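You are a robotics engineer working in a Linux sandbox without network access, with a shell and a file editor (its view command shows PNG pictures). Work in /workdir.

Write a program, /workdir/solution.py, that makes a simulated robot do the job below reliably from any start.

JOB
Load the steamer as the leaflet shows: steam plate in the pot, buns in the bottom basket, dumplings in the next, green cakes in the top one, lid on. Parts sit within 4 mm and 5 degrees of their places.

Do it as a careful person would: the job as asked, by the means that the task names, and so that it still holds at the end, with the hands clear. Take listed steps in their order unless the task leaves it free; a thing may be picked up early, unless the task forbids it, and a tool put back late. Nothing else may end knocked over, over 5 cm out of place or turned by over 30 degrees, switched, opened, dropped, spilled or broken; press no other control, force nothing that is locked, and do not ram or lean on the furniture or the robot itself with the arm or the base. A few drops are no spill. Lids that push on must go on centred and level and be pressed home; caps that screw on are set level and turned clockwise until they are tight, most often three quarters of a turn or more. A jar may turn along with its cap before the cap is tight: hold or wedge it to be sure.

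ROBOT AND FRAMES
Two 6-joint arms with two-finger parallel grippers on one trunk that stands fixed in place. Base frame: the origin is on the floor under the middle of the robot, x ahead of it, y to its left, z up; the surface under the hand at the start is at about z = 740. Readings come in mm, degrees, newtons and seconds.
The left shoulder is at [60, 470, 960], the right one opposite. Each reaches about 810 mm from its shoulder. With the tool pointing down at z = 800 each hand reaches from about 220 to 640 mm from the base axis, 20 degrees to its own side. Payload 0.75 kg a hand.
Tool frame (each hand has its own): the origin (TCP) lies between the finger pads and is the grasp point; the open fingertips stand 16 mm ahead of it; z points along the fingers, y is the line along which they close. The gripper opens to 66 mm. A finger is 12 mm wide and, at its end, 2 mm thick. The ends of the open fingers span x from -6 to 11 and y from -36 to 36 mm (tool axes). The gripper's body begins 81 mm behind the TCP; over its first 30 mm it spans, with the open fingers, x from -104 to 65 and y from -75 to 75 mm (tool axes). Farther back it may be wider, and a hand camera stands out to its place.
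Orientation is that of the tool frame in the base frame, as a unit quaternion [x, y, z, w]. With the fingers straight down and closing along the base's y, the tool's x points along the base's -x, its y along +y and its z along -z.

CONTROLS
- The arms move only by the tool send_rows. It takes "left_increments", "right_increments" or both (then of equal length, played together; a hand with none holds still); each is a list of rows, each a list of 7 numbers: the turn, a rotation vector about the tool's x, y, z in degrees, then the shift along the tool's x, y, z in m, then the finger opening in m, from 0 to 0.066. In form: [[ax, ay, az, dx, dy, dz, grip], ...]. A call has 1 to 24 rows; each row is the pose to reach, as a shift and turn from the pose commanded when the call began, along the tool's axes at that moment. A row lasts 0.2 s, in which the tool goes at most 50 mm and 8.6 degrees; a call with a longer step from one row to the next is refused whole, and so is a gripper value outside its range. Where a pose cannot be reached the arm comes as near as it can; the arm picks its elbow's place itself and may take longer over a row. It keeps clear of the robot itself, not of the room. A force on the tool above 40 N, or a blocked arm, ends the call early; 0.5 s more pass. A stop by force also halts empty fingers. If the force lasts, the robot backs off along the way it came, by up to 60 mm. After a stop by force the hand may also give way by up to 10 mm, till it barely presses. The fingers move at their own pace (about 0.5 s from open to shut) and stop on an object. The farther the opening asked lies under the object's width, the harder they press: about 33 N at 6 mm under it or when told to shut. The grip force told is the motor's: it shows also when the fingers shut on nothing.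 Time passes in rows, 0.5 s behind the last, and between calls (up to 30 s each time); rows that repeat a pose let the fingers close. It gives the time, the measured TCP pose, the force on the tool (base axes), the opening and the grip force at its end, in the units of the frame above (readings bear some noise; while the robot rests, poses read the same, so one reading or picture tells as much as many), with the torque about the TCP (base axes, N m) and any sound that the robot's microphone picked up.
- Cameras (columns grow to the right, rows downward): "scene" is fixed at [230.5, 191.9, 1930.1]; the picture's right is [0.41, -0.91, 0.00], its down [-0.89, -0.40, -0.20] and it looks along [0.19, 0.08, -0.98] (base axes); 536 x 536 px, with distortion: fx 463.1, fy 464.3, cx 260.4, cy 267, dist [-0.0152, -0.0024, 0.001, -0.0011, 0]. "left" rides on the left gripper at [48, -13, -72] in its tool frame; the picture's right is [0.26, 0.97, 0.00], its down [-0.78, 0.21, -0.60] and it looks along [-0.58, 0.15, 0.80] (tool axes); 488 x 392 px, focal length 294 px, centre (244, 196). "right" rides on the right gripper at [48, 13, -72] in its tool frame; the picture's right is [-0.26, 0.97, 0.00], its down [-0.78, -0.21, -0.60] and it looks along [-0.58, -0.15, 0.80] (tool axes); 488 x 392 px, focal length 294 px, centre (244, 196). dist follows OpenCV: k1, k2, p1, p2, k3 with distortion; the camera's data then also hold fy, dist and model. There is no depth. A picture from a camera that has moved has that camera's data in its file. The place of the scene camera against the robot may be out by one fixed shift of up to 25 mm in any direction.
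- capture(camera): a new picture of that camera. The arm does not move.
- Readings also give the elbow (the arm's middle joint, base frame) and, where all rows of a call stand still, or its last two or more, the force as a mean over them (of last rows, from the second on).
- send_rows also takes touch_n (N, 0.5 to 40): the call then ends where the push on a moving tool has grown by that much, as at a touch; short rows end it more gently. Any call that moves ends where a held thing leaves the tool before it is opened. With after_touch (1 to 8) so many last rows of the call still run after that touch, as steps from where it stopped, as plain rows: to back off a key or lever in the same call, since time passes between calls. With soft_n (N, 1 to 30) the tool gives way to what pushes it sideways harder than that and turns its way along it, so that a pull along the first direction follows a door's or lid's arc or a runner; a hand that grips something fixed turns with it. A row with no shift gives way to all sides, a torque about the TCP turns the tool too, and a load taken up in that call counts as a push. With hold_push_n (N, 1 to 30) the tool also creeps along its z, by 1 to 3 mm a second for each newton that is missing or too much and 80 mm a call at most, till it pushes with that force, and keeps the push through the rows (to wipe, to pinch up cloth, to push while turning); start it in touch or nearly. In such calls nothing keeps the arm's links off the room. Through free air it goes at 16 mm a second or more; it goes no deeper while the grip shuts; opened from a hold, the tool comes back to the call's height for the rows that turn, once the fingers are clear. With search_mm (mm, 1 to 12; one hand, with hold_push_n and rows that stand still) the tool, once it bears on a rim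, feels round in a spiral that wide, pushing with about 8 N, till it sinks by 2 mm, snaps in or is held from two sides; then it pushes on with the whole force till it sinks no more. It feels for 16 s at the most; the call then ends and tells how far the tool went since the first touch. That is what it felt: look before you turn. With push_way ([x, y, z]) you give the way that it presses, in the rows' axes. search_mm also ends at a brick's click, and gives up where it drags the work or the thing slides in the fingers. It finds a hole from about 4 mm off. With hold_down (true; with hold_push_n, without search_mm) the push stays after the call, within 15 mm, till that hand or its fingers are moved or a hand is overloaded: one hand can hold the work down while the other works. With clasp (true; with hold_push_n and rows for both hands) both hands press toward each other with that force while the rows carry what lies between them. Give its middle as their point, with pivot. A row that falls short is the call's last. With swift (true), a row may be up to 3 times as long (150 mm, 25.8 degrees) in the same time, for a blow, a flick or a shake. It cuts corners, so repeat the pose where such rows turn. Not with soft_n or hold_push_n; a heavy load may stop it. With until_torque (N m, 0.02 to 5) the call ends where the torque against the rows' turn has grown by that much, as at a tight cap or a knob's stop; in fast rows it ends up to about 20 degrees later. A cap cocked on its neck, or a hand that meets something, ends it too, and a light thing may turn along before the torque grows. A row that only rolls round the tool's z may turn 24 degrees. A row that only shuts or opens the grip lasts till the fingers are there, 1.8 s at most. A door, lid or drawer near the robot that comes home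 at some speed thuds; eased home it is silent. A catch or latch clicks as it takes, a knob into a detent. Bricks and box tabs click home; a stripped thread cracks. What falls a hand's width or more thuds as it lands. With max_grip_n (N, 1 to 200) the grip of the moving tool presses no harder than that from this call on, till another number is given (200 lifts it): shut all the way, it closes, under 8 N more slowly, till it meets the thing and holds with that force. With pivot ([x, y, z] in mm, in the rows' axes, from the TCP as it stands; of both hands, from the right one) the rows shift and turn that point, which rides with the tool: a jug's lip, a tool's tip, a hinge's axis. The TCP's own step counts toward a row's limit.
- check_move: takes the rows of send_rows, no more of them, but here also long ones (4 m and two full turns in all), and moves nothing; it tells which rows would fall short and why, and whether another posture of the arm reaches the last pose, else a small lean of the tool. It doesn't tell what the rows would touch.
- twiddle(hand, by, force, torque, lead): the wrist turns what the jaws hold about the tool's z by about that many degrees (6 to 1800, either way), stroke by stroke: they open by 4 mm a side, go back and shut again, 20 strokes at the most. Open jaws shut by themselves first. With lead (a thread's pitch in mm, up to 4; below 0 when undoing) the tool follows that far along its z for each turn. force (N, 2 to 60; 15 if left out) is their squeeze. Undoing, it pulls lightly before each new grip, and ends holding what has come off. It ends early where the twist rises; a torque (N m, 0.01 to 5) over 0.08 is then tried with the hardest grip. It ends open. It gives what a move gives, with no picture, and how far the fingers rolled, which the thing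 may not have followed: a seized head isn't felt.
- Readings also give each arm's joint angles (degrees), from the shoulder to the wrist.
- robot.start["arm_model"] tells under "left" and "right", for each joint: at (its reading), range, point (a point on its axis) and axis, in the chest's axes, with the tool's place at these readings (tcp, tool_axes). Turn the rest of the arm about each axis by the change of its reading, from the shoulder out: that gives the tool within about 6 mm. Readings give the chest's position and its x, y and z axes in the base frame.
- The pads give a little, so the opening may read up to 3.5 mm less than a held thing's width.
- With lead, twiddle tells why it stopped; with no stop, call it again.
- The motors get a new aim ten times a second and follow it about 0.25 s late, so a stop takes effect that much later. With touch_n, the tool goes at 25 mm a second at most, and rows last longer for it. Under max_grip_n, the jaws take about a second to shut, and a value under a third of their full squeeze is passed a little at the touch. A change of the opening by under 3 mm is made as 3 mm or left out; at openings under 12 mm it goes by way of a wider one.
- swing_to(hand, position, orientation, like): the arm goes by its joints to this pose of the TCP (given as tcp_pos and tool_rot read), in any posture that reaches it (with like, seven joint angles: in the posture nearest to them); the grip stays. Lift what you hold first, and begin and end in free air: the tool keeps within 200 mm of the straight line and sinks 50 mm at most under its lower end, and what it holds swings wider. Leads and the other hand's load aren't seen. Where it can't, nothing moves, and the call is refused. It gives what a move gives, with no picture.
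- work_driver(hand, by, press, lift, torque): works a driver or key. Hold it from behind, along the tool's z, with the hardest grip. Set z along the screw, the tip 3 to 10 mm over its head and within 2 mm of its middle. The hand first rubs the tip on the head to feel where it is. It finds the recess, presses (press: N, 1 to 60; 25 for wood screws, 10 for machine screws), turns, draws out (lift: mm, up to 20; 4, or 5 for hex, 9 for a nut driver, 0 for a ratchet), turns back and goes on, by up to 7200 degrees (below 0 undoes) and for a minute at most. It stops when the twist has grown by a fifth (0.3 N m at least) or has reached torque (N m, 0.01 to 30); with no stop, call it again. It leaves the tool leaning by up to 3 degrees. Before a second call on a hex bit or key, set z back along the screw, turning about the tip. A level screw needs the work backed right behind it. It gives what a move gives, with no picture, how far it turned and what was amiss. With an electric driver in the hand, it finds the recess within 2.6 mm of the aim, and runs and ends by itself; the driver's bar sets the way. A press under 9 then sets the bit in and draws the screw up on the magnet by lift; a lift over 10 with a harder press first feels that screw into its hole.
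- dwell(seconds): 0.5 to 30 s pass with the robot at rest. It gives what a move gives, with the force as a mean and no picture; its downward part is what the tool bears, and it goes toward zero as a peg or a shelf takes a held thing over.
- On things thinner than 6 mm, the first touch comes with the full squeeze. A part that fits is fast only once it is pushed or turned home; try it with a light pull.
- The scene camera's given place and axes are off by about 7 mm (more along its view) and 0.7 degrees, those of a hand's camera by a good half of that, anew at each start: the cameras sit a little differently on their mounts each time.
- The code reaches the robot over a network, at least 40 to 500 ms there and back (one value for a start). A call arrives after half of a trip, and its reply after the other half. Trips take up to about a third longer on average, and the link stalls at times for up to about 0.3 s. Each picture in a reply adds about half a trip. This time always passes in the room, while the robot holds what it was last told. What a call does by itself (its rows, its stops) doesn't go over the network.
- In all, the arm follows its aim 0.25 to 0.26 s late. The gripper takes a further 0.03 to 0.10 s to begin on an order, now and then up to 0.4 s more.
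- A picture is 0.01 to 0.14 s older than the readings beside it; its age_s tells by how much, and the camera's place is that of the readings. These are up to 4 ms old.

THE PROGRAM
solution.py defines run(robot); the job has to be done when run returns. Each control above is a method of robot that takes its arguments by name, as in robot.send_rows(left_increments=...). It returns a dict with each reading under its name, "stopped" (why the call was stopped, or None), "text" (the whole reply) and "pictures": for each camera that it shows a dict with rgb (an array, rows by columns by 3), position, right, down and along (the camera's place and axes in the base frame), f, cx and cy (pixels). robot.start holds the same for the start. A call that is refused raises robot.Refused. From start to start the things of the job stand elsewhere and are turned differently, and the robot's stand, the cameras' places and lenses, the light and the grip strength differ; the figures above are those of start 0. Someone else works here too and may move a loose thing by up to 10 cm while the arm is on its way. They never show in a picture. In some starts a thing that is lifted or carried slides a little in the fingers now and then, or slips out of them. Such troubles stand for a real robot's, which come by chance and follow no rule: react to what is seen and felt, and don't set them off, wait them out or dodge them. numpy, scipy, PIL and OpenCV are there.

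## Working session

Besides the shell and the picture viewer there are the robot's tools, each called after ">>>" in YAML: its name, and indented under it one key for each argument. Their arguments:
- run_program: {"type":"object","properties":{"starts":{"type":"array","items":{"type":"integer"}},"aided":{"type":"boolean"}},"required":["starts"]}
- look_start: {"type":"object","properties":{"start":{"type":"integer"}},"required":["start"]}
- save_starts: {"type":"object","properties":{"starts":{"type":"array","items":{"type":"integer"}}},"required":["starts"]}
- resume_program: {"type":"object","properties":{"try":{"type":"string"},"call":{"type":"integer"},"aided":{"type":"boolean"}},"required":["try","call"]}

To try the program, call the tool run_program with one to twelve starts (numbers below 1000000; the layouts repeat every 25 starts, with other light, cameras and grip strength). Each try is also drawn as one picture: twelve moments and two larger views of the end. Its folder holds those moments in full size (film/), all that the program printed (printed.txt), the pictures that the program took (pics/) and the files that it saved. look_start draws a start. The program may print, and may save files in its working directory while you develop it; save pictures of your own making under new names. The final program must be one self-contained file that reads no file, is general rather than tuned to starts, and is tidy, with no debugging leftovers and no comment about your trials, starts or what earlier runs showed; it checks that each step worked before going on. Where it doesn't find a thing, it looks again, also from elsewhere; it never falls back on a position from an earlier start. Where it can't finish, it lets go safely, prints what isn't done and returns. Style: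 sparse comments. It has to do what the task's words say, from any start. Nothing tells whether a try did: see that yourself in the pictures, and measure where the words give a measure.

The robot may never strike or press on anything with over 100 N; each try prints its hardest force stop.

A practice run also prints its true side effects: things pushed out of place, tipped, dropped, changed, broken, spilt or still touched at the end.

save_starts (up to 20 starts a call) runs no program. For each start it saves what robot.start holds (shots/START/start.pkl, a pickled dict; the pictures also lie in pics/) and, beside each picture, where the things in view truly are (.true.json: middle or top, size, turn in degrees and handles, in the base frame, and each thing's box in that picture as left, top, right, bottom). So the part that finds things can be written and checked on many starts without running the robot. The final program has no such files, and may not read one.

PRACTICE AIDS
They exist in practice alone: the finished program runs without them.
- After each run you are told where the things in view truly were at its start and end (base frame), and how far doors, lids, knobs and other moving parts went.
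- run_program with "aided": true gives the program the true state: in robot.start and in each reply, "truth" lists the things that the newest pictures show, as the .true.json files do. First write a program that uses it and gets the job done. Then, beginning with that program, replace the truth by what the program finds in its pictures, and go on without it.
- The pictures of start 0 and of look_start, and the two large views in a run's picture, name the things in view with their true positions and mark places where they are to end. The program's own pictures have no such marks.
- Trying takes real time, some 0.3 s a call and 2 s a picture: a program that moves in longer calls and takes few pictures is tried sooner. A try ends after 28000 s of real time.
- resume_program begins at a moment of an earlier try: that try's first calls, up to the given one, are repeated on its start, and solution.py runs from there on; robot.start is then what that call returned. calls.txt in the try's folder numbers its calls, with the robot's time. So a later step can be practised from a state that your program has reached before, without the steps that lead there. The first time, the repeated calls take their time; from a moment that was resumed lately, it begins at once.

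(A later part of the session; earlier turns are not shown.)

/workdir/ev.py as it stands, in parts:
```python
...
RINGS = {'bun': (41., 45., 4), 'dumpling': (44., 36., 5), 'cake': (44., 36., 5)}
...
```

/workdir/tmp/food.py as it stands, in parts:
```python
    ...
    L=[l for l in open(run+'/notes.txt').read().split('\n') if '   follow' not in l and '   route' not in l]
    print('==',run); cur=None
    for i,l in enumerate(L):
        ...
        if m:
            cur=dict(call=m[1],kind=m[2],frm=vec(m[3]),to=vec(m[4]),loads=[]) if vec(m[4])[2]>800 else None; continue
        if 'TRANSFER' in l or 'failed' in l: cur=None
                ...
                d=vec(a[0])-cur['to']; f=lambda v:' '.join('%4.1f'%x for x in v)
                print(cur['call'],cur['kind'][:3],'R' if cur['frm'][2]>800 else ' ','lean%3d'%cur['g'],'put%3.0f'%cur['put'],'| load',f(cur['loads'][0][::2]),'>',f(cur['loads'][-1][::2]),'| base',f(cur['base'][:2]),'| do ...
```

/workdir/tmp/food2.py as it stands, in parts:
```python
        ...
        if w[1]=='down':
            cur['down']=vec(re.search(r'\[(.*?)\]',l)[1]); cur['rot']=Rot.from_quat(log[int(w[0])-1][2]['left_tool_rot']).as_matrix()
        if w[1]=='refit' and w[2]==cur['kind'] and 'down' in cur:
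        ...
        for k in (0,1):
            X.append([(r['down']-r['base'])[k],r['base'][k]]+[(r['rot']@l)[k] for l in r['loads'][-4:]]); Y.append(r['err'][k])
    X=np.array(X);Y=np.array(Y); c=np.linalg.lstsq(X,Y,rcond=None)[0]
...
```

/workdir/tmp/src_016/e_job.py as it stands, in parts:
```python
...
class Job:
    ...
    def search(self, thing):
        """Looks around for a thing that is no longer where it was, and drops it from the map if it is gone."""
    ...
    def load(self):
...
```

View /workdir/runs/017_start13/pics/000_scene.png

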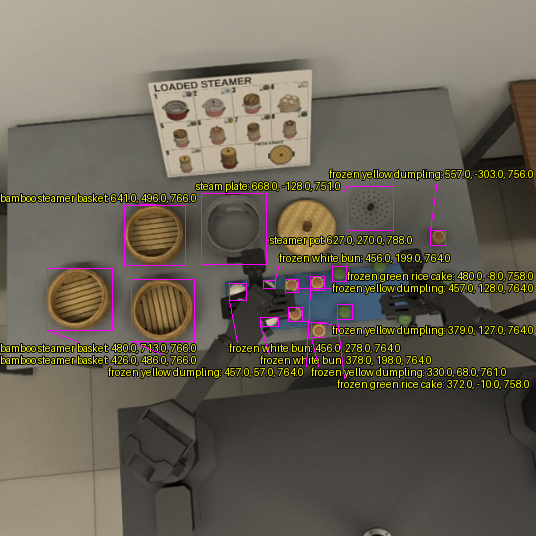

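View /workdir/runs/016_start13/film.png

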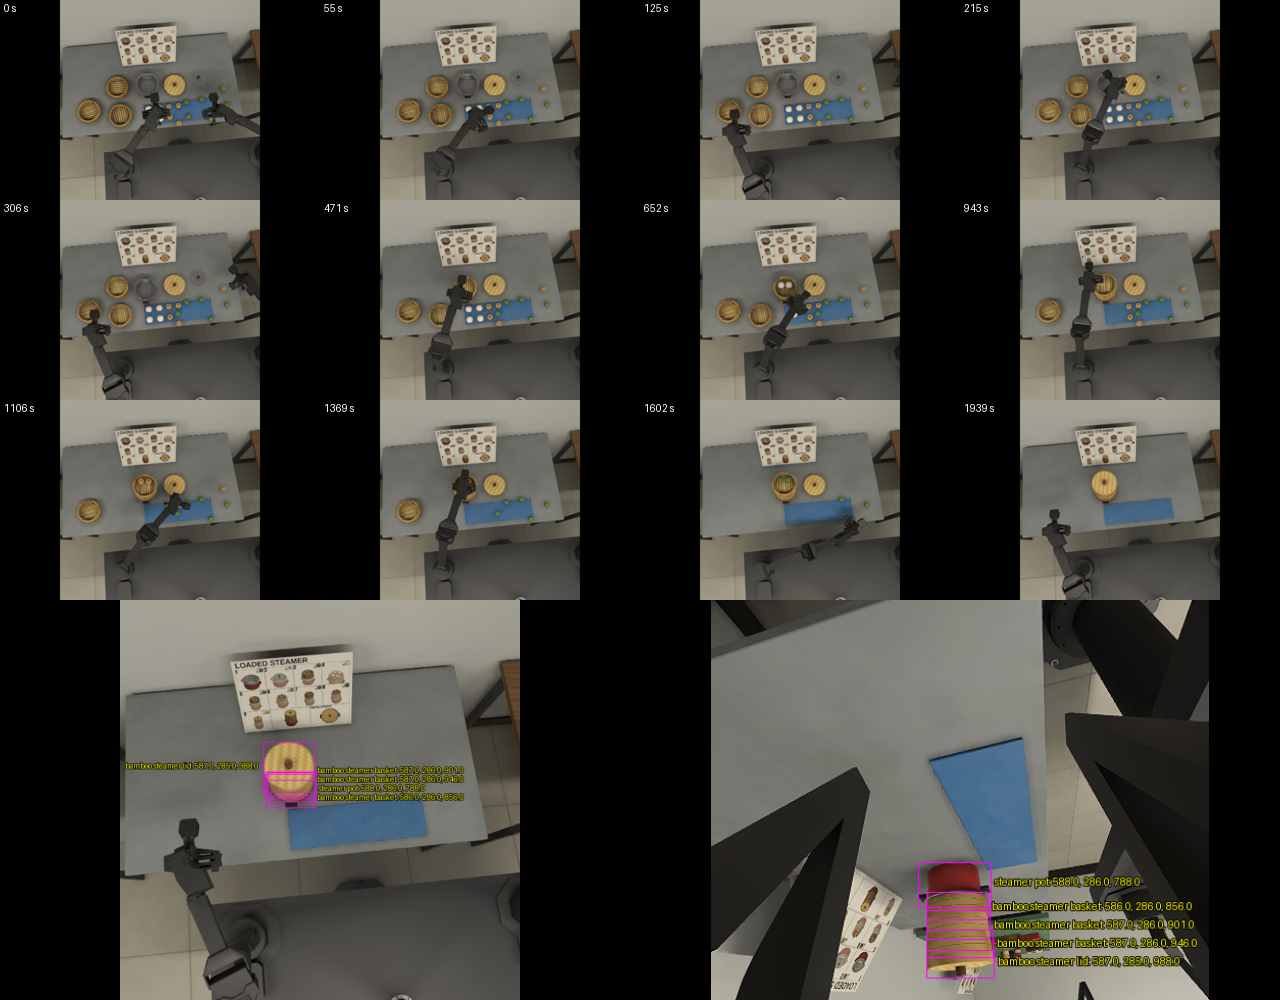

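```bash
cd /workdir; cat > tmp/ev3.py <<'E'
"""True food errors in the basket's frame and in the pot's frame, from the last picture showing each piece."""
import sys; sys.path.insert(0,'/workdir')
from ev import *
def vec(s): return np.array(s.split(),float)
def err(t,c,yaw,r,a0,n):
    a=np.radians((yaw+90)%180-90+a0+np.arange(n)*360/n); d=np.array(t['centre'][:2])-c[:2]-r*np.c_[np.cos(a),np.sin(a)]
    return d[np.argmin(np.hypot(*d.T))]
for run in sys.argv[1:]:
    log=pickle.load(open(run+'/log.pkl','rb')); L=open(run+'/notes.txt').read().split('\n'); out=run[5:].ljust(12)
    for lv,kind in enumerate(RINGS):
        lies=[l for l in L if ' lies '+kind in l]
        if not lies: continue
        call=int(lies[-1].split()[0]); M=np.array([vec(re.search(r'\[(.*?)\]',l)[1])[:2] for l in lies if int(l.split()[0])==call])
        T=[t for e in log[call-4:call+9] for t in e[2].get('truth') or []]
        pot=[t for e in log[:call+9] for t in e[2].get('truth') or [] if 'pot' in t['name']][-1]
        b=[t for t in T if 'basket' in t['name'] and abs(t['centre'][2]-856-45*lv)<4]
        food={tuple(t['centre']):t for t in T if kind in t['name'] and t['centre'][2]>830+45*lv}.values()
        if not b or not food: continue
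        b=b[-1]
        B=np.array([err(t,np.array(b['centre']),b['yaw'],*RINGS[kind]) for t in food]); P=np.array([err(t,np.array(pot['centre']),pot['yaw'],*RINGS[kind]) for t in food])
        out+=' | %s n%d meas %.1f B %.1f P %.1f'%(kind[:3],len(B),np.hypot(*M.T).max(),np.hypot(*B.T).max(),np.hypot(*P.T).max())+(' TILT' if max(t['tilt'] for t in food)>2 else '')
    print(out)
E
python3 tmp/ev3.py runs/016_*; sed -i "s/log\[int(w\[0\])-1\]\[2\]\['left_tool_rot'\]/next(e[2]['left_tool_rot'] for e in log[int(w[0])-1::-1] if 'left_tool_rot' in e[2])/" tmp/food2.py; sed -i "s/^rows=\[r for r in rows if not.*$//; s/for l in r\['loads'\]\[-4:\]\])/for l in (r['loads']+r['loads'][-1:]*2)[:3]]+[0])/" tmp/food2.py; sed -i "s/^    print('   no base.*$//" tmp/food2.py; python3 tmp/food2.py runs/016_*; sed -i "s/cur=dict(call=m\[1\],kind=m\[2\],frm=vec(m\[3\]),to=vec(m\[4\]),loads=\[\])/cur=dict(call=m[1],kind=m[2],frm=vec(m[3]),to=vec(m[4]),loads=[],rel=rel)/; s/'| base',f(cur\['base'\]\[:2\])/'| rel',cur['rel']/; s/^        m=re.match(r'(\\\\d+) TRANSFER left/        if ' lean ' in l: rel=' '.join(l.split()[2:4])\n&/; s/print('==',run); cur=None/print('==',run); cur=rel=None/" tmp/food.py; python3 tmp/food.py runs/016_start{10,11,17}
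```

```text
016_start1   | bun n4 meas 2.3 B 2.4 P 2.5 | dum n5 meas 1.4 B 1.9 P 2.4 | cak n2 meas 2.1 B 2.0 P 2.3
016_start10  | bun n4 meas 2.2 B 2.2 P 1.7 | dum n5 meas 2.8 B 3.3 P 3.0 | cak n4 meas 1.9 B 2.2 P 2.2
016_start11  | bun n4 meas 2.5 B 4.4 P 5.9 TILT | dum n5 meas 2.0 B 3.3 P 2.6 | cak n3 meas 1.8 B 2.6 P 2.3
016_start13  | bun n4 meas 2.1 B 2.8 P 2.2 | dum n5 meas 1.3 B 1.5 P 1.7 | cak n3 meas 2.0 B 1.0 P 1.8
016_start16  | bun n4 meas 1.7 B 1.8 P 1.1 | dum n5 meas 1.0 B 1.7 P 1.5 | cak n2 meas 2.5 B 1.1 P 2.6
016_start17  | bun n4 meas 1.6 B 2.3 P 2.3 | dum n5 meas 1.7 B 1.8 P 1.8 | cak n3 meas 3.2 B 2.7 P 4.8
016_start20  | bun n4 meas 1.3 B 1.6 P 1.7 | dum n5 meas 1.9 B 1.9 P 3.0 | cak n2 meas 1.9 B 0.8 P 1.0
016_start3   | bun n4 meas 2.3 B 0.7 P 1.9
016_start5   | bun n4 meas 2.3 B 3.2 P 2.9 | dum n5 meas 1.8 B 2.1 P 2.2 | cak n2 meas 1.9 B 1.6 P 1.0
016_start7   | bun n4 meas 1.7 B 1.5 P 2.4 | dum n5 meas 2.3 B 3.2 P 3.8 | cak n2 meas 1.4 B 2.7 P 2.2
bun 43 rms err 1.7 coef [arm, base, load0..3] [ 1.4  -0.    0.24  0.97 -0.76  0.  ] resid 1.43 rms X [0.49 0.   0.66 1.04 0.86 0.  ]
dumpling 47 rms err 1.08 coef [arm, base, load0..3] [ 0.86  0.    0.11  0.64 -0.46  0.  ] resid 0.86 rms X [0.67 0.   0.69 0.94 0.87 0.  ]
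cake 47 rms err 1.01 coef [arm, base, load0..3] [ 1.05 -0.   -0.01  0.01  0.01  0.  ] resid 0.82 rms X [0.56 0.   0.67 0.96 0.96 0.  ]
== runs/016_start10
280 bun   lean 30 put 12 | load -0.3 -0.9 > -0.6 -1.8 | rel 0.00 0.00 | down  0.0 -0.7  2.5 | err -0.7  1.2
305 bun   lean 18 put 17 | load  0.6 -0.8 >  0.2 -0.7 | rel 4.00 0.00 | down  0.6 -0.8  4.6 | err -0.2 -0.1
332 bun   lean -6 put 29 | load  0.4  0.2 > -0.9 -0.2 | rel 4.00 0.00 | down  0.3 -0.7  6.3 | err  0.2  0.9
359 bun   lean -6 put 15 | load  0.1  0.0 > -1.3 -1.1 | rel 4.00 4.00 | down -0.4 -0.1  6.5 | err  0.2  0.5
447 dum   lean 30 put  4 | load -0.5 -0.9 > -0.2 -0.4 | rel 0.00 0.00 | down -0.6  0.8  2.3 | err  0.9  1.3
478 dum   lean 24 put  9 | load -0.2 -0.2 > -0.1 -0.2 | rel 8.00 0.00 | down -0.3  0.8  5.3 | err  0.4  1.3
505 dum   lean 30 put 23 | load -1.6 -1.0 > -3.0 -1.6 | rel 12.00 0.00 | down  0.9 -1.4  4.3 | err  1.7  1.7
533 dum   lean 36 put 16 | load -0.5  0.1 > -0.6  0.1 | rel 8.00 0.00 | down -0.6 -0.9  3.0 | err -1.6 -0.2
581 dum   lean  6 put 26 | load -0.1 -0.8 > -1.0 -1.3 | rel 0.00 4.00 | down -0.4 -0.7  6.0 | err -1.9  0.4
648 cak   lean 42 put 15 | load -0.7 -0.1 >  0.2  0.4 | rel 0.00 0.00 | down  1.6  1.1  1.0 | err  2.6  2.5
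677 cak R lean 36 put  3 | load  0.1  0.3 >  0.8  0.3 | rel 0.00 0.00 | down -0.7 -0.2  1.5 | err -0.7  0.7
716 cak   lean 30 put 15 | load  1.3  0.9 >  2.8  1.2 | rel 8.00 0.00 | down -1.2  0.2  3.9 | err -2.2  1.5
788 cak   lean -6 put 10 | load  0.7  0.4 >  2.0  0.9 | rel 16.00 0.00 | down -0.6 -0.1  7.1 | err -0.8  0.4
863 cak   lean -6 put  8 | load  0.5  0.4 >  0.7 -0.4 | rel 16.00 0.00 | down -0.1 -0.4  6.6 | err -0.4  0.0
907 cak   lean  6 put 33 | load -0.4 -0.5 > -0.9 -1.5 | rel 0.00 4.00 | down -0.3  0.1  5.9 | err -1.2  0.4
== runs/016_start11
174 bun   lean 30 put  3 | load -0.4 -0.4 > -0.1 -0.0 | rel 0.00 0.00 | down  1.3  0.1  4.0 | err 12.2  3.4
201 bun   lean-12 put 10 | load -0.3 -0.1 > -1.4 -0.3 | rel 4.00 0.00 | down  0.3 -0.1  3.7 | err  0.0  0.5
226 bun   lean-12 put  9 | load  0.6  0.4 > -0.3  0.3 | rel 4.00 0.00 | down -0.0 -0.1  2.8 | err  0.0  0.7
277 bun   lean -6 put 14 | load  0.2  0.2 > -1.0 -0.7 | rel 4.00 0.00 | down  0.4 -1.2  3.4 | err -0.7  0.5
364 dum   lean 18 put  2 | load  0.5 -0.0 > -0.6  0.1 | rel 0.00 0.00 | down  0.2 -0.1  2.9 | err  1.0  0.6
392 dum   lean 12 put  3 | load -0.1 -0.5 >  1.0  0.5 | rel 8.00 0.00 | down -0.7 -0.2  1.3 | err -2.0  1.1
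418 dum   lean-12 put  7 | load  0.3  0.0 >  0.8  0.5 | rel 4.00 0.00 | down  1.2 -0.8  0.2 | err  0.3 -0.6
445 dum   lean-12 put  7 | load -0.4 -0.2 > -0.7 -0.2 | rel 8.00 0.00 | down -0.4 -1.0  3.6 | err -0.3 -0.2
487 dum   lean -6 put 11 | load  0.3  0.0 > -1.2 -0.4 | rel 0.00 0.00 | down -1.4 -0.3 -1.5 | err -1.7  0.3
553 cak   lean 24 put  3 | load  2.2  1.1 >  1.7  0.9 | rel 0.00 0.00 | down  0.2 -1.3  1.5 | err  1.5  0.2
576 cak   lean 18 put  6 | load  0.1 -0.3 >  0.5  0.4 | rel 8.00 0.00 | down  0.7 -1.2  4.2 | err -1.0 -0.4
601 cak   lean 24 put  7 | load  1.4  0.6 > -0.5  0.2 | rel 8.00 0.00 | down -0.3 -0.6  4.3 | err -0.2  1.0
645 cak   lean-12 put  9 | load -0.5 -0.2 > -2.2 -1.7 | rel 4.00 4.00 | down  0.7  0.5  5.4 | err  0.6  0.5
690 cak   lean -6 put 11 | load  0.2  0.1 >  0.4 -0.4 | rel 0.00 4.00 | down -0.0 -0.5  2.9 | err -0.6 -0.5
== runs/016_start17
253 bun   lean 24 put  3 | load -0.3 -0.1 >  0.2 -0.5 | rel 0.00 0.00 | down -0.6 -0.1  1.0 | err  0.3 -0.8
277 bun   lean 18 put 12 | load  1.1 -0.0 >  0.1 -0.3 | rel 4.00 0.00 | down  0.0 -0.8  2.3 | err -0.5 -0.2
319 bun   lean -6 put 14 | load  0.6  0.1 > -1.9 -0.9 | rel 4.00 0.00 | down  0.2 -0.8  3.0 | err  0.6 -0.5
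344 bun   lean -6 put 19 | load -0.3 -0.3 >  0.0 -0.0 | rel 4.00 0.00 | down -0.8  0.9  1.1 | err -1.6  1.5
405 dum   lean 30 put  2 | load  0.4 -0.3 >  0.4 -0.3 | rel 0.00 0.00 | down -1.0 -0.1  0.5 | err -1.4  1.1
433 dum   lean 24 put  4 | load -0.3  0.2 > -0.5 -0.0 | rel 8.00 0.00 | down -0.3 -0.6  0.4 | err  0.4  0.2
459 dum   lean 30 put 20 | load -0.6 -0.9 >  0.2  0.5 | rel 12.00 0.00 | down  0.4 -0.8  7.0 | err -0.7  0.9
489 dum   lean 36 put 17 | load  0.1 -0.5 > -0.9 -0.8 | rel 8.00 0.00 | down -1.2  0.3  1.8 | err -1.5  1.5
535 dum   lean  6 put 16 | load -0.1 -0.3 > -0.2 -0.4 | rel 0.00 4.00 | down  0.4 -0.3  5.5 | err  0.2 -0.1
630 cak   lean 30 put  4 | load -0.2 -0.2 >  0.0 -0.1 | rel 0.00 0.00 | down  0.6 -0.1  2.1 | err  0.4 -0.4
673 cak   lean 18 put 13 | load  0.3 -0.3 >  0.0 -0.6 | rel 12.00 0.00 | down  0.2  0.7  4.3 | err  0.2  1.0
777 cak   lean -6 put 14 | load -0.2  0.5 > -0.4  0.4 | rel 12.00 4.00 | down -0.3  0.3  8.7 | err -0.6  1.5
820 cak   lean-12 put  8 | load  0.7  0.2 >  1.2 -0.2 | rel 16.00 0.00 | down -0.6  0.2  6.0 | err -2.2  1.5
863 cak   lean  0 put 25 | load  0.9  1.0 >  0.6  0.1 | rel 4.00 4.00 | down -0.1 -0.2  4.3 | err -1.4  0.3
```

```bash
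cd /workdir && ls && cat build.sh && wc -l src/*.py && ls runs | tail -30
```

```text
build.sh
dev.py
ev.py
exp1.py
exp2.py
exp3.py
exp4.py
geo.py
kin.py
mock.py
mont.py
moves.py
pics
play_data.py
plot.py
probes
refine.py
refits.py
runs
sfm.py
sfm2.py
shots
solution.py
src
start0
t1.py
t10.py
t11.py
t12.py
t13.py
t14.py
t15.py
t16.py
t17.py
t2.py
t3.py
t4.py
t5.py
t6.py
t7.py
t8.py
t9.py
tmp
#!/bin/bash
cd /workdir/src; cat a_*.py b_*.py c_*.py d_*.py e_*.py ${1:+../probes/$1} z_dev.py > ../solution.py; cd ..; python3 -c "import solution"
  111 src/a_kin.py
  161 src/b_vis.py
  307 src/b_zfit.py
  147 src/c_arm.py
  191 src/d_room.py
  759 src/e_job.py
   41 src/z_dev.py
 1717 total
013_start6
014_start0
014_start1
014_start14
014_start17
014_start20
014_start3
015_start1
015_start10
015_start13
015_start14
015_start16
015_start17
015_start2
015_start20
015_start23
015_start3
015_start5
015_start8
016_start1
016_start10
016_start11
016_start13
016_start16
016_start17
016_start20
016_start3
016_start5
016_start7
017_start13
```

```bash
cd /workdir && cat src/a_kin.py src/b_vis.py
```

```text
"""Loads the steamer: plate, three baskets with their food, lid.

Each arm calibrates itself from its hand camera, things are found by fitting their
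outlines, the left arm does the stacking and the right arm passes it what is out of reach.
Lengths are in mm, joint angles in radians, other angles in degrees.
"""
import functools
import itertools

import cv2
import numpy as np
from scipy.linalg import block_diag
from scipy.ndimage import map_coordinates, maximum_filter
from scipy.optimize import least_squares
from scipy.signal import fftconvolve
from scipy.spatial.transform import Rotation as Rot

UP = np.array([0., 0., 1.])
TABLE = 740.
BOARD = 8.
OPEN = 66.
SIDE = {'left': 1, 'right': -1}
UPPER_ARM, FOREARM, HAND = np.array([59.55, 0., 300.]), 300., 199.75
Q_MIN = np.radians([-120, -100, 29, -135, 12, -165])
Q_MAX = np.radians([120, 67, 168, 135, 120, 165])
FOCAL, CENTRE, SIZE = 293.9, np.array([243.5, 195.5]), (488, 392)
CAM_POS = {'left': np.array([48.2, -13.4, -72.]), 'right': np.array([48., 13.4, -72.2])}
CAM_ROT = {'left': Rot.from_rotvec([-31.19, -24., 72.47], degrees=True).as_matrix(),
           'right': Rot.from_rotvec([-25.68, -33.41, 100.8], degrees=True).as_matrix()}


_NOTES = []  # dbg
def dbg(*a):  # dbg
    _NOTES.append('%d ' % len(globals().get('SPY').log if 'SPY' in globals() else []) + ' '.join(np.array2string(np.asarray(x), precision=1, suppress_small=True, max_line_width=300) if isinstance(x, np.ndarray) else '%.2f' % x if isinstance(x, float) else str(x) for x in a))  # dbg
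class Trouble(Exception):
    """A step did not work out."""


class Slip(Trouble):
    """The load has left the fingers."""


# ---------------------------------------------------------------- kinematics

def norm(v):
    return np.linalg.norm(v, axis=-1)


def unit(v):
    return v / (norm(v)[..., None] + 1e-12)


def turn(rotvec):
    return Rot.from_rotvec(rotvec, degrees=True).as_matrix()


def about(axis, angle):
    """Rotation matrices about coordinate axis 0, 1 or 2, in radians."""
    i, j = (axis + 1) % 3, (axis + 2) % 3
    m = np.zeros(np.shape(angle) + (3, 3))
    m[..., axis, axis] = 1
    m[..., i, i] = m[..., j, j] = np.cos(angle)
    m[..., j, i] = np.sin(angle)
    m[..., i, j] = -m[..., j, i]
    return m


def tool(yaw, lean=0., roll=0.):
    """Fingers down, tipped towards `yaw` by `lean` and sideways by `roll`."""
    return (about(2, np.radians(yaw)) @ about(0, np.radians(roll))
            @ about(1, np.pi - np.radians(lean)))


def circle(n):
    a = np.arange(n) * 2 * np.pi / n
    return np.c_[np.cos(a), np.sin(a), np.zeros(n)]


def shoulder(hand):
    return np.array([60., 470. * SIDE[hand], 960.])


def links(hand, q):
    """Elbow, wrist and tool orientation."""
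    upper = about(2, q[..., 0]) @ about(1, q[..., 1])
    fore = upper @ about(1, q[..., 2])
    elbow = shoulder(hand) + upper @ UPPER_ARM
    rot = fore @ about(2, q[..., 3]) @ about(1, q[..., 4]) @ about(2, q[..., 5])
    return elbow, elbow + fore[..., 2] * FOREARM, rot


def forward(hand, q):
    _, wrist, rot = links(hand, q)
    return wrist + rot[..., 2] * HAND, rot


def inverse(hand, pos, rot):
    w = pos - rot[..., 2] * HAND - shoulder(hand)
    upper, bend = norm(UPPER_ARM), np.arctan2(UPPER_ARM[0], UPPER_ARM[2])
    e = np.arccos(np.clip((norm(w) ** 2 - upper ** 2 - FOREARM ** 2) / (2 * upper * FOREARM), -1, 1))
    q1 = np.arctan2(w[..., 1], w[..., 0])
    q2 = (np.arctan2(norm(w[..., :2]), w[..., 2]) - bend
          - np.arctan2(FOREARM * np.sin(e), upper + FOREARM * np.cos(e)))
    m = np.swapaxes(about(2, q1) @ about(1, q2 + e + bend), -1, -2) @ rot
    return np.stack([q1, q2, e + bend, np.arctan2(m[..., 1, 2], m[..., 0, 2]),
                     np.arccos(np.clip(m[..., 2, 2], -1, 1)),
                     np.arctan2(m[..., 2, 1], -m[..., 2, 0])], -1)


def in_range(q, slack=0.):
    return ((q > Q_MIN - slack) & (q < Q_MAX + slack)).all(-1)


# ---------------------------------------------------------------- pictures

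# One finger as the hand camera sees it, y counted outward from its pad.
FINGER_OUTLINE = np.array([[-19.8, 5., -34.], [-1.8, -.1, 16.4], [8.5, .1, 16.8], [16.3, 19.3, -24.]])
FINGER_HULL = np.vstack([FINGER_OUTLINE, [[-29, 6, -56], [-27, 28, -56], [22, 30, -46], [23, 3, -46]]])


def fingers(points, width):
    return [(points + [0, width / 2, 0]) * [1, side, 1] for side in (1, -1)]


def project(points, pos, axes):
    v = (points - pos) @ axes
    return v[..., :2] / np.maximum(v[..., 2:], 1e-3) * FOCAL + CENTRE


def sample(image, px, border=cv2.BORDER_CONSTANT):
    grid = np.clip(px, -9, 999).astype(np.float32).reshape(len(px), -1, 2)
    return cv2.remap(image, grid, None, cv2.INTER_LINEAR, borderMode=border).reshape(px.shape[:-1] + image.shape[2:])


def ramp(x, zero, one):
    return np.clip((x - zero) / (one - zero), 0, 1)


class View:
    def __init__(self, arm, picture):
        self.arm, self.rgb, self.width = arm, picture['rgb'], arm.width
        axes = Rot.from_matrix(np.transpose([picture[k] for k in ('right', 'down', 'along')]))
        rot = axes.as_matrix() @ CAM_ROT[arm.hand].T
        self.q = inverse(arm.hand, picture['position'] - rot @ CAM_POS[arm.hand], rot)
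        self.update()

    def update(self):
        self.pos, self.axes = self.arm.camera(self.q)
        self.image = cv2.GaussianBlur(self.rgb.astype(np.float32), (0, 0), .7) / self.arm.grey.astype(np.float32)
        self.free = self.arm.unhidden(self.width)
        self.maps = {}

    def project(self, points):
        return project(points, self.pos, self.axes)

    def colour(self, name):
        """How much each pixel looks like the named material, from 0 to 1."""
        if name not in self.maps:
            red, green, blue = np.moveaxis(cv2.GaussianBlur(self.image, (0, 0), .6) + .02, 2, 0)
            self.maps = dict(list(self.maps.items())[-1:])
            self.maps[name] = COLOURS[name](np.log(red / green), np.log(blue / green), green).astype(np.float32)
        return self.maps[name]


def filling(u, v, light):
    return ramp(u, .18, .28) * ramp(u, .95, .85) * ramp(v + 1.6 * u, -.08, .1) * ramp(v, -.03, -.1) * ramp(light, .25, .35)


COLOURS = {
    'bun': lambda u, v, light: (np.interp(u - v, [-.25, -.1, 0, .07, .3, .5], [0, .45, .45, 1, 1, 0])
                                * ramp(u, -.12, -.06) * ramp(light, .3, .5)),
    'dumpling': lambda u, v, light: np.maximum(filling(u, v, light),
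                                               ramp(-v - 2.3 * u, .08, .25) * ramp(u, -.02, .06) * ramp(v, -.3, -.45)),
    'filling': filling,
    'cake': lambda u, v, light: ramp(u, -.05, -.15) * ramp(v, -.15, -.3),
    'bamboo': lambda u, v, light: ramp(u, .07, .13) * ramp(u, .65, .5) * ramp(v + 1.5 * u, .05, -.05),
    'wood': lambda u, v, light: ramp(u, .33, .45) * ramp(v, -.15, -.3) * ramp(light, .75, .55),
    'red': lambda u, v, light: ramp(u, .55, .75) * ramp(v, -.45, -.3),
    'blue': lambda u, v, light: ramp(u, -.15, -.28) * ramp(v, .08, .18),
    'black': lambda u, v, light: ramp(light, .6, .4) * ramp(abs(u) + abs(v), .45, .3),
}


# ---------------------------------------------------------------- self-calibration

def finger_distance(views):
    """Signed pixel distance from the fingers, which are dark in every picture."""
    light = np.percentile([v.rgb.max(2) for v in views], 80, axis=0).astype(np.uint8)
    dark = (light < .55 * np.percentile(light, 70)).astype(np.uint8)
    blobs = cv2.findContours(cv2.morphologyEx(dark, cv2.MORPH_OPEN, np.ones((3, 3))), cv2.RETR_EXTERNAL, cv2.CHAIN_APPROX_SIMPLE)[0]
    filled = np.zeros_like(dark)
    for blob in blobs:
        if cv2.contourArea(blob) > 3000:
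            cv2.fillConvexPoly(filled, cv2.convexHull(blob), 1)
    filled |= dark & cv2.dilate(filled, np.ones((5, 5)))
    return (cv2.distanceTransform(1 - filled, cv2.DIST_L2, 0) - cv2.distanceTransform(filled, cv2.DIST_L2, 0)
            + filled - .5)


def triangulate(origin_a, ray_a, origin_b, ray_b):
    a, b, base = unit(ray_a), unit(ray_b), origin_b - origin_a
    c, on_a, on_b = (a * b).sum(1), (a * base).sum(1), (b * base).sum(1)
    t = (on_a - c * on_b) / (1 - c * c + 1e-9)
    point = origin_a + a * t[:, None]
    return point, t, norm(point - origin_b - b * (c * t - on_b)[:, None])


def match_features(views, mask, slack):
    """Rows of: first view, second view, the feature's ray in each."""
    sift, found, rows = cv2.SIFT_create(contrastThreshold=.012, enable_precise_upscale=True), {}, []
    for i, view in enumerate(views):
        keys, codes = sift.detectAndCompute(cv2.cvtColor(view.rgb, cv2.COLOR_RGB2GRAY), mask)
        if len(keys) > 10:
            rays = np.c_[(np.array([k.pt for k in keys]) - CENTRE) / FOCAL, np.ones(len(keys))]
            found[i] = rays, np.sqrt(codes / codes.sum(1, keepdims=True))
    for i, j in itertools.combinations(found, 2):
        near = cv2.BFMatcher().knnMatch(found[i][1], found[j][1], k=2)
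        near = sorted((a.distance / b.distance, a.queryIdx, a.trainIdx) for a, b in near if a.distance < .8 * b.distance)
        near = sorted({m[2]: m for m in near[::-1]}.values())
        a, b = found[i][0][[m[1] for m in near]], found[j][0][[m[2] for m in near]]
        point, depth, miss = triangulate(views[i].pos, a @ views[i].axes.T, views[j].pos, b @ views[j].axes.T)
        keep = (miss < slack * depth) & (depth > 60) & (abs(point[:, 2] - TABLE - 130) < 230)
        a, b = a[keep], b[keep]
        if len(a) >= 10:
            fits = cv2.findEssentialMat(a[:, :2].copy(), b[:, :2].copy(), np.eye(3), cv2.USAC_MAGSAC, .999, 1 / FOCAL)[1]
            if fits is not None and fits.sum() >= 9:
                rows.append(np.c_[np.tile([i, j], (len(a), 1)), a, b][fits[:, 0] > 0][:60])
    return np.vstack(rows + [np.zeros((0, 8))])


def calibrate(arm, views):
    """Fits the joints' offsets and the camera's mount.

    Returns the places of the features seen and the doubt left in the wrist's angles.
    """
    distance = finger_distance(views)
    outline = np.vstack([np.linspace(p, q, 9)[1:-1] for p, q in zip(FINGER_OUTLINE, FINGER_OUTLINE[1:])])
    outline = np.vstack(fingers(outline, OPEN))
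    spread = np.r_[.01, .5, .5, [3] * 3, [4] * 3, [.5] * 3]
    readings = np.array([v.q for v in views])

    def rays(rows):
        pos, axes = arm.camera(readings)
        i, j = rows[:, :2].T.astype(int)
        return pos[i], np.einsum('nij,nj->ni', axes[i], rows[:, 2:5]), pos[j], np.einsum('nij,nj->ni', axes[j], rows[:, 5:])

    def errors(cal, rows):
        arm.cal = cal
        here, a, there, b = rays(rows)
        u, v = np.cross(there - here, b), np.cross(there - here, a)
        px = project(outline, *arm.mount())
        edge = map_coordinates(distance, px.T[::-1], order=1, mode='nearest') * (abs(px - CENTRE) < CENTRE).all(1)
        return np.r_[FOCAL * (a * u).sum(1) / np.hypot(norm(u), norm(v)), .7 * edge, .7 * cal / spread]

    arm.cal = np.zeros(12)
    for slack, scales in ((.17, (20, 8, 3, 1)), (.04, (3, 1, .5))):
        for view in views:
            view.update()
        rows = match_features(views, (distance > 6).astype(np.uint8), slack)
        for scale in scales:
            best = least_squares(errors, arm.cal, args=(rows,), loss='cauchy', f_scale=scale, x_scale=spread, max_nfev=30)
            arm.cal = best.x
    doubt = np.sqrt(np.diag(np.linalg.inv(best.jac.T @ best.jac + np.diag(.1 / spread ** 2))))[3:6].max()
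    points, depth, miss = triangulate(*rays(rows))
    true = miss < .005 * depth
    return points[true], doubt if true.sum() > .6 * len(rows) + 30 else np.inf


def table_grey(views):
    table = np.mgrid[330:730:8, -400:600:8, 0:1].reshape(3, -1).T + UP * TABLE
    seen = np.vstack([sample(v.rgb, px)[sample(v.free, px) > .9] for v in views for px in [v.project(table)]]) + 1.
    return np.median(seen[np.ptp(np.log(seen), axis=1) < .25], axis=0)
```

```bash
cd /workdir && cat src/b_zfit.py
```

```text
# ---------------------------------------------------------------- things and their outlines

class Shape:
    """A solid of revolution standing on its origin.

    solids: rings of (inner radius, outer radius, bottom, top) that fill it
    edges:  circles of (radius, height, colour inside or None) that show in a picture
    dome:   (radius, height) profile of a convex part of one colour
    """

    def __init__(self, solids, edges=(), dome=(), colour=None):
        self.solids, self.edges, self.colour = np.array(solids, float), edges, colour
        self.radius, self.height = self.solids[:, 1].max(), self.solids[:, 3].max()
        self.dome = np.vstack([circle(40) * r + UP * z for r, z in dome] + [np.zeros((0, 3))])
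        self.skin = np.vstack([circle(max(8, int(r / 3))) * r + UP * z for _, r, *ends in solids for z in ends])


SHAPES = {
    'pot': Shape([(0, 74, 5, 74), (70.5, 77, 50, 90), (70.5, 88.5, 86, 90), (70.5, 74, 90, 97)],
                 [(70.6, 97, None), (75.4, 94, None), (88.6, 90, None), (57.7, 74, None)]),
    'basket': Shape([(70.5, 82.5, 0, 45), (70.5, 74, 45, 52), (0, 71, 0, 13)],
                    [(70.5, 52, None), (75.7, 49.5, None), (82.6, 45, None), (82.2, 0, 'bamboo')]),
    'plate': Shape([(0, 67, 0, 3), (0, 8.6, 0, 22)], [(67, 2.8, None)], [(8.5, 3.5), (8.6, 20.2), (6.8, 22)], 'black'),
    'lid': Shape([(0, 82.5, 0, 24), (0, 12.5, 0, 46)], [(82.7, 24, None), (77, 24, None), (82.3, 0, 'bamboo')],
                 [(12.4, 24), (12.6, 43), (10, 46)], 'wood'),
    'bun': Shape([(0, 24.5, 4, 19), (0, 19, 0, 25), (0, 11, 0, 33)], (),
                 [(17, 0), (21.7, 3), (24.6, 8), (25, 12), (24.2, 17), (21.5, 23.3), (15.3, 28.7), (8, 32)], 'bun'),
    'dumpling': Shape([(0, 17.5, 0, 30.5)], [(13.1, 30.7, 'filling')],
                      [(13, 0), (16.8, 4.2), (18, 11), (17.4, 18), (17.4, 30.2)], 'dumpling'),
    'cake': Shape([(0, 19, 0, 20.2)], [(9.4, 20.5, None), (7, 20.5, None)],
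                  [(17.3, 0), (18.5, 3), (19.1, 8), (19.4, 13), (18, 18), (14.5, 20.6)], 'cake'),
}
FOOD = {'bun': 4, 'dumpling': 5, 'cake': 5}
FLOOR, SLAT_PITCH = 13.5, 15.55


def upright(axis):
    """The shortest turn from the vertical to this axis."""
    way = np.cross(UP, axis)
    return Rot.from_rotvec(unit(way + [1e-9, 0, 0]) * np.arctan2(norm(way), axis[2])).as_matrix()


class Thing:
    def __init__(self, kind, pos, axis=UP):
        self.kind, self.shape = kind, SHAPES[kind]
        self.pos, self.axis = np.array(pos, float), np.array(axis, float)
        self.yaw, self.match, self.points = None, 0., 0

    @property
    def middle(self):
        return self.pos + self.axis * self.shape.height / 2

    @property
    def tilt(self):
        return np.degrees(np.arccos(np.clip(self.axis[2], -1, 1)))

    def copy(self):
        return Thing(self.kind, self.pos, self.axis)

    def become(self, other):
        self.pos, self.axis = other.pos, other.axis

    def put(self, points):
        return self.pos + points @ upright(self.axis).T

    def distances(self, points):
        """Signed distances to each of its solids, along a new first axis."""
        rel = points - self.pos
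        z = rel @ self.axis
        r = np.sqrt(np.maximum((rel * rel).sum(-1) - z * z, 0))
        return np.array([box(np.maximum(r - r1, r0 - r if r0 else -99), np.maximum(z - z1, z0 - z))
                         for r0, r1, z0, z1 in self.shape.solids])


def box(a, b):
    return np.hypot(np.maximum(a, 0), np.maximum(b, 0)) + np.minimum(np.maximum(a, b), 0)


def hidden(points, eye, things):
    steps = points[:, None] + unit(eye - points)[:, None] * np.r_[2:30:2., 30:200:5.][:, None]
    blocked = np.zeros(len(points), bool)
    for thing in things:
        if norm(steps[::4, ::4] - thing.middle).min() < 1.2 * thing.shape.radius + 25:
            blocked |= (thing.distances(steps) < -.5).any((0, 2))
    return blocked


def curves(thing, view):
    """The closed curves that the thing shows in this view, with the colour inside each."""
    shape = thing.shape
    if len(shape.dome):
        cloud = thing.put(shape.dome)
        px = view.project(cloud)
        hull = cv2.convexHull(px.astype(np.float32), returnPoints=False)[:, 0]
        hull = np.r_[hull, hull[0]]
        along = np.r_[0, np.cumsum(norm(np.diff(px[hull], axis=0)))]
        at = np.arange(48) * along[-1] / 48
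        yield np.transpose([np.interp(at, along, c) for c in cloud[hull].T]), shape.colour, False
    for r, z, colour in shape.edges:
        near = norm(thing.put(circle(12) * r + UP * z) - view.pos).min() < 150
        yield thing.put(circle(20 if r < 30 else 200 if near else 80) * r + UP * z), colour, True


def evidence(thing, views, others, modes, share):
    """For each visible outline point: how each mode moves it, and the edges found along its normal."""
    found = []
    for view in views:
        if unit(thing.middle - view.pos) @ view.axes[:, 2] < .3:
            continue
        for points, colour, own in curves(thing, view):
            px = view.project(points)
            way = unit(np.roll(px, -1, 0) - np.roll(px, 1, 0))
            normal = way[:, ::-1] * [1, -1]
            normal *= np.sign((normal * (px - px.mean(0))).sum())
            seen = (sample(view.free, px) > .9) & ((points - view.pos) @ view.axes[:, 2] > 20)
            if seen.any():
                seen[seen] = ~hidden(points[seen], view.pos, list(others) + [thing] * own)
            if seen.any():
                points, px, normal = points[seen], px[seen], normal[seen]
                moves = modes[:, None, :3] + np.cross(np.radians(modes[:, None, 3:]), points - thing.middle)
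                found.append((view, colour, px, normal, 20 * ((view.project(points + moves / 20) - px) * normal).sum(2).T))
    if not found:
        return np.zeros((0, 5)), None, None
    lever = np.vstack([f[4] for f in found])
    reach = int(np.clip(2.5 * share * np.percentile(norm(lever), 90), 4, 60)) + 4
    offsets, strengths = np.arange(-reach, reach + .1, .5), []
    for view, colour, px, normal, _ in found:
        strip = px[:, None] + normal[:, None] * offsets[:, None]
        slope = norm(np.gradient(np.sqrt(sample(view.image, strip, cv2.BORDER_REPLICATE)), axis=1))
        peak = (slope == maximum_filter(slope, (1, 5))) & (sample(view.free, strip) > .9)
        strength = peak * slope ** 2 / (slope ** 2 + .008 ** 2)
        if colour:
            like = sample(view.colour(colour), strip)
            strength *= ramp(np.roll(like, 5, 1), 0, .6) * ramp(np.roll(like, 5, 1) - np.roll(like, -5, 1), -.15, .45)
        strengths.append(strength)
    return lever, offsets, np.vstack(strengths)


def climb(lever, offsets, strength, guesses, prior):
    """Mean-shift ascent of pose changes on the edges found. Returns the best and its share of edges met."""
    rows = np.arange(len(lever))
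    for blur in [b for b in (8, 4, 2) if b < offsets[-1] / 4] + [1.2, 1.]:
        gap = offsets[:, None] - offsets
        kernel = np.exp(-.5 * (gap / blur) ** 2)
        mass, pull = strength @ kernel, strength @ (kernel * gap)
        for _ in range(6):
            moved = guesses @ lever.T
            at = np.clip(np.rint((moved - offsets[0]) * 2).astype(int), 0, len(offsets) - 1)
            met = mass[rows, at]
            weight = met / (met + .15) * .25 / max(blur / 1.5, 1) * (abs(moved) < offsets[-1])
            target = offsets[at] + pull[rows, at] / (met + 1e-6)
            normal = (lever.T * weight[:, None]) @ lever + np.eye(len(prior))
            guesses = np.linalg.solve(normal, ((weight * target) @ lever + prior)[..., None])[..., 0]
    met = np.minimum(met, 1).sum(1)
    best = np.argmax(met - ((guesses - prior) ** 2).sum(1))
    return guesses[best], met[best] / len(lever)


def fit(thing, views, others=(), side=4., up=3., tilt=3., modes=None):
    """The pose near the thing's that best explains the views.

    It may differ by about the given spreads, or along modes: rows of a shift and a turn about its middle.
    """
    if modes is None:
        modes = block_diag(np.diag([side, side, up]), upright(thing.axis)[:, :2].T * tilt)
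    now, total, dice = thing.copy(), np.zeros(len(modes)), np.random.default_rng(0)
    for share in (1, .25, .05):
        lever, offsets, strength = evidence(now, views, others, modes, share)
        if len(lever) < 12:
            break
        guesses = np.vstack([0 * total, dice.normal(size=(int(40 * share), len(modes))) * share])
        step, now.match = climb(lever, offsets, strength, guesses, -total)
        total = total + step
        now.axis, now.points = turn(total @ modes[:, 3:]) @ thing.axis, len(lever)
        now.pos = thing.middle + total @ modes[:, :3] - now.axis * now.shape.height / 2
    return now


def worth(thing):
    return thing.points * (thing.match - .45)


def fit_tumbled(thing, views, others):
    """As fit, for a thing that may lean, and for food that may lie on its side or upside down."""
    best = fit(thing, views, others, side=5, up=5, tilt=10 if thing.kind in FOOD else 2)
    if best.match > .72 or best.points < 30:
        return best
    axes = np.vstack([circle(8), unit(circle(5) + UP), UP, -UP]) if thing.kind in FOOD else unit(circle(6) + 5 * UP)
    guesses = [Thing(thing.kind, best.middle - axis * thing.shape.height / 2, axis) for axis in axes]
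    spreads = (3, 3, 16) if thing.kind in FOOD else (7, 7, 5)
    return max([best] + [fit(guess, views, others, *spreads) for guess in guesses], key=worth)


# ---------------------------------------------------------------- finding things

CELL = 3.
GRID = np.mgrid[150:900:CELL, -600:930:CELL, 0:1][..., 0].transpose(1, 2, 0)


def overhead(views, z, layer):
    """The mean over the views of a layer laid on the level z, and how many views see each cell."""
    total, count, points = 0., 0., GRID + UP * z
    for view in views:
        px, ray = view.project(points), view.pos - points
        weight = sample(view.free, px) * ramp(norm(ray), 750, 550) * ramp(unit(ray)[..., 2], .3, .5)
        total, count = total + weight * layer(view, px), count + weight
    return total / (count + .05), count


def colour_map(views, name, z):
    return overhead(views, z, lambda view, px: sample(view.colour(name), px))


def grain(view, px):
    """Direction of edges as a doubled angle, so that both polarities agree."""
    dx, dy = np.gradient(np.sqrt(sample(view.image, px, cv2.BORDER_REPLICATE)), axis=(0, 1))
    doubled = ((dx + 1j * dy) ** 2).sum(-1)
    return doubled / (abs(doubled) + .03 ** 2)


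def band(field, inner, outer, order=0):
    k = (np.mgrid[-45:46, -45:46] * CELL * [[[1]], [[1j]]]).sum(0)
    inside = (abs(k) >= inner) & (abs(k) <= outer)
    return fftconvolve(field, inside * np.exp(-1j * order * np.angle(k)) / inside.sum(), 'same').real


def candidates(kind, views, level):
    shape = SHAPES[kind]
    r = shape.radius
    if kind in FOOD:
        like, count = colour_map(views, kind, level + shape.height / 2)
        score, least = (band(like, 0, .7 * r) - band(like, 1.5 * r, 2 * r)) * (count > .5), .25
    else:
        r, z, _ = shape.edges[0]
        score, least = band(overhead(views, level + z, grain)[0], r - 4, r + 4, 2), .07
        score *= ramp(band(colour_map(views, 'bamboo', level + z)[0], 0, 60), *((.2, .4) if kind in ('basket', 'lid') else (.5, .3)))
    peaks = (score == maximum_filter(score, int(1.4 * r / CELL))) & (score > least)
    return [(s, Thing(kind, pos + UP * level)) for s, pos in zip(score[peaks], GRID[peaks])]


def facing(thing, views, most=5):
    """The nearest views that show the thing."""
    shown = [v for v in views if sample(v.free, v.project(thing.put(thing.shape.skin))).mean() > .3]
    return sorted(shown, key=lambda v: norm(v.pos - thing.middle))[:most]


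def clash(a, b):
    if (a.kind in FOOD) != (b.kind in FOOD):
        piece, part = (a, b) if a.kind in FOOD else (b, a)
        return part.distances(piece.middle).min() < 4
    level = abs(a.middle[2] - b.middle[2]) < (a.shape.height + b.shape.height) / 2 - 12
    return level and norm((a.middle - b.middle)[:2]) < .8 * (a.shape.radius + b.shape.radius)


def detect(kind, views, others, levels=(TABLE,), most=1):
    """New things of this kind that stand on about these levels, best first."""
    rise = BOARD / 2 if kind in FOOD else 0
    guesses, found = [], []
    for _, guess in sorted(sum([candidates(kind, views, z + rise) for z in levels], []), key=lambda c: -c[0]):
        if len(guesses) < most + 5 and not any(clash(guess, other) for other in guesses + list(others)):
            guesses.append(guess)
    for guess in guesses:
        if sum(t.match > .72 for t in found) < most:
            found.append(fit_tumbled(guess, facing(guess, views), others))
    kept = []
    for thing in sorted(found, key=lambda t: -t.match * t.points ** .15):
        if thing.points > 30 and thing.match > .56 and not any(clash(thing, other) for other in kept + list(others)):
            kept.append(thing)
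    return kept[:most]


def visible(view, points, things):
    flat = points.reshape(-1, 3)
    return ((sample(view.free, view.project(flat)) > .9) & ~hidden(flat, view.pos, things)).reshape(points.shape[:-1])


def slat_direction(basket, views):
    floor = np.mgrid[-60:61:2., -60:61:2., 0:1].reshape(3, -1).T
    floor = floor[norm(floor) < 62]
    waves = np.exp(2j * np.pi / SLAT_PITCH * floor @ circle(720)[180:540].T)
    points, power = basket.put(floor + UP * FLOOR), np.zeros(360)
    for view in views:
        seen = visible(view, points, [basket])
        if seen.any():
            light = np.sqrt(sample(view.image, view.project(points[seen])).mean(1))
            power += abs((light - light.mean()) @ waves[seen]) ** 2
    return np.argmax(power) / 2


def handle_direction(pot, views):
    points = pot.put(np.array([circle(720) * r + UP * z for r, z in ((91, 68), (95, 68), (99, 67))]))
    seen = np.array([visible(view, points, [pot]) for view in views])
    dark = np.array([sample(view.colour('black'), view.project(points)) for view in views])
    ring = ((dark - .4) * seen).sum((0, 1)).reshape(2, 360).sum(0)
    return np.argmax(sum(np.roll(ring, k) * ramp(abs(k), 34, 14) for k in range(-34, 35))) / 2


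def red_wall(view, pot):
    """Where the middle of the pot's red wall shows, or None."""
    red = (view.colour('red') * view.free > .5).astype(np.uint8)
    stats, centres = (a[1:] for a in cv2.connectedComponentsWithStats(red)[2:])
    rays = np.c_[(centres - CENTRE) / FOCAL, np.ones(len(centres))] @ view.axes.T
    spots = view.pos + rays * (pot.pos[2] + 40 - view.pos[2]) / rays[:, 2:]
    areas = stats[:, cv2.CC_STAT_AREA] * (norm(spots - pot.middle) < 240)
    return spots[np.argmax(areas)] if (areas > 150).any() else None
```

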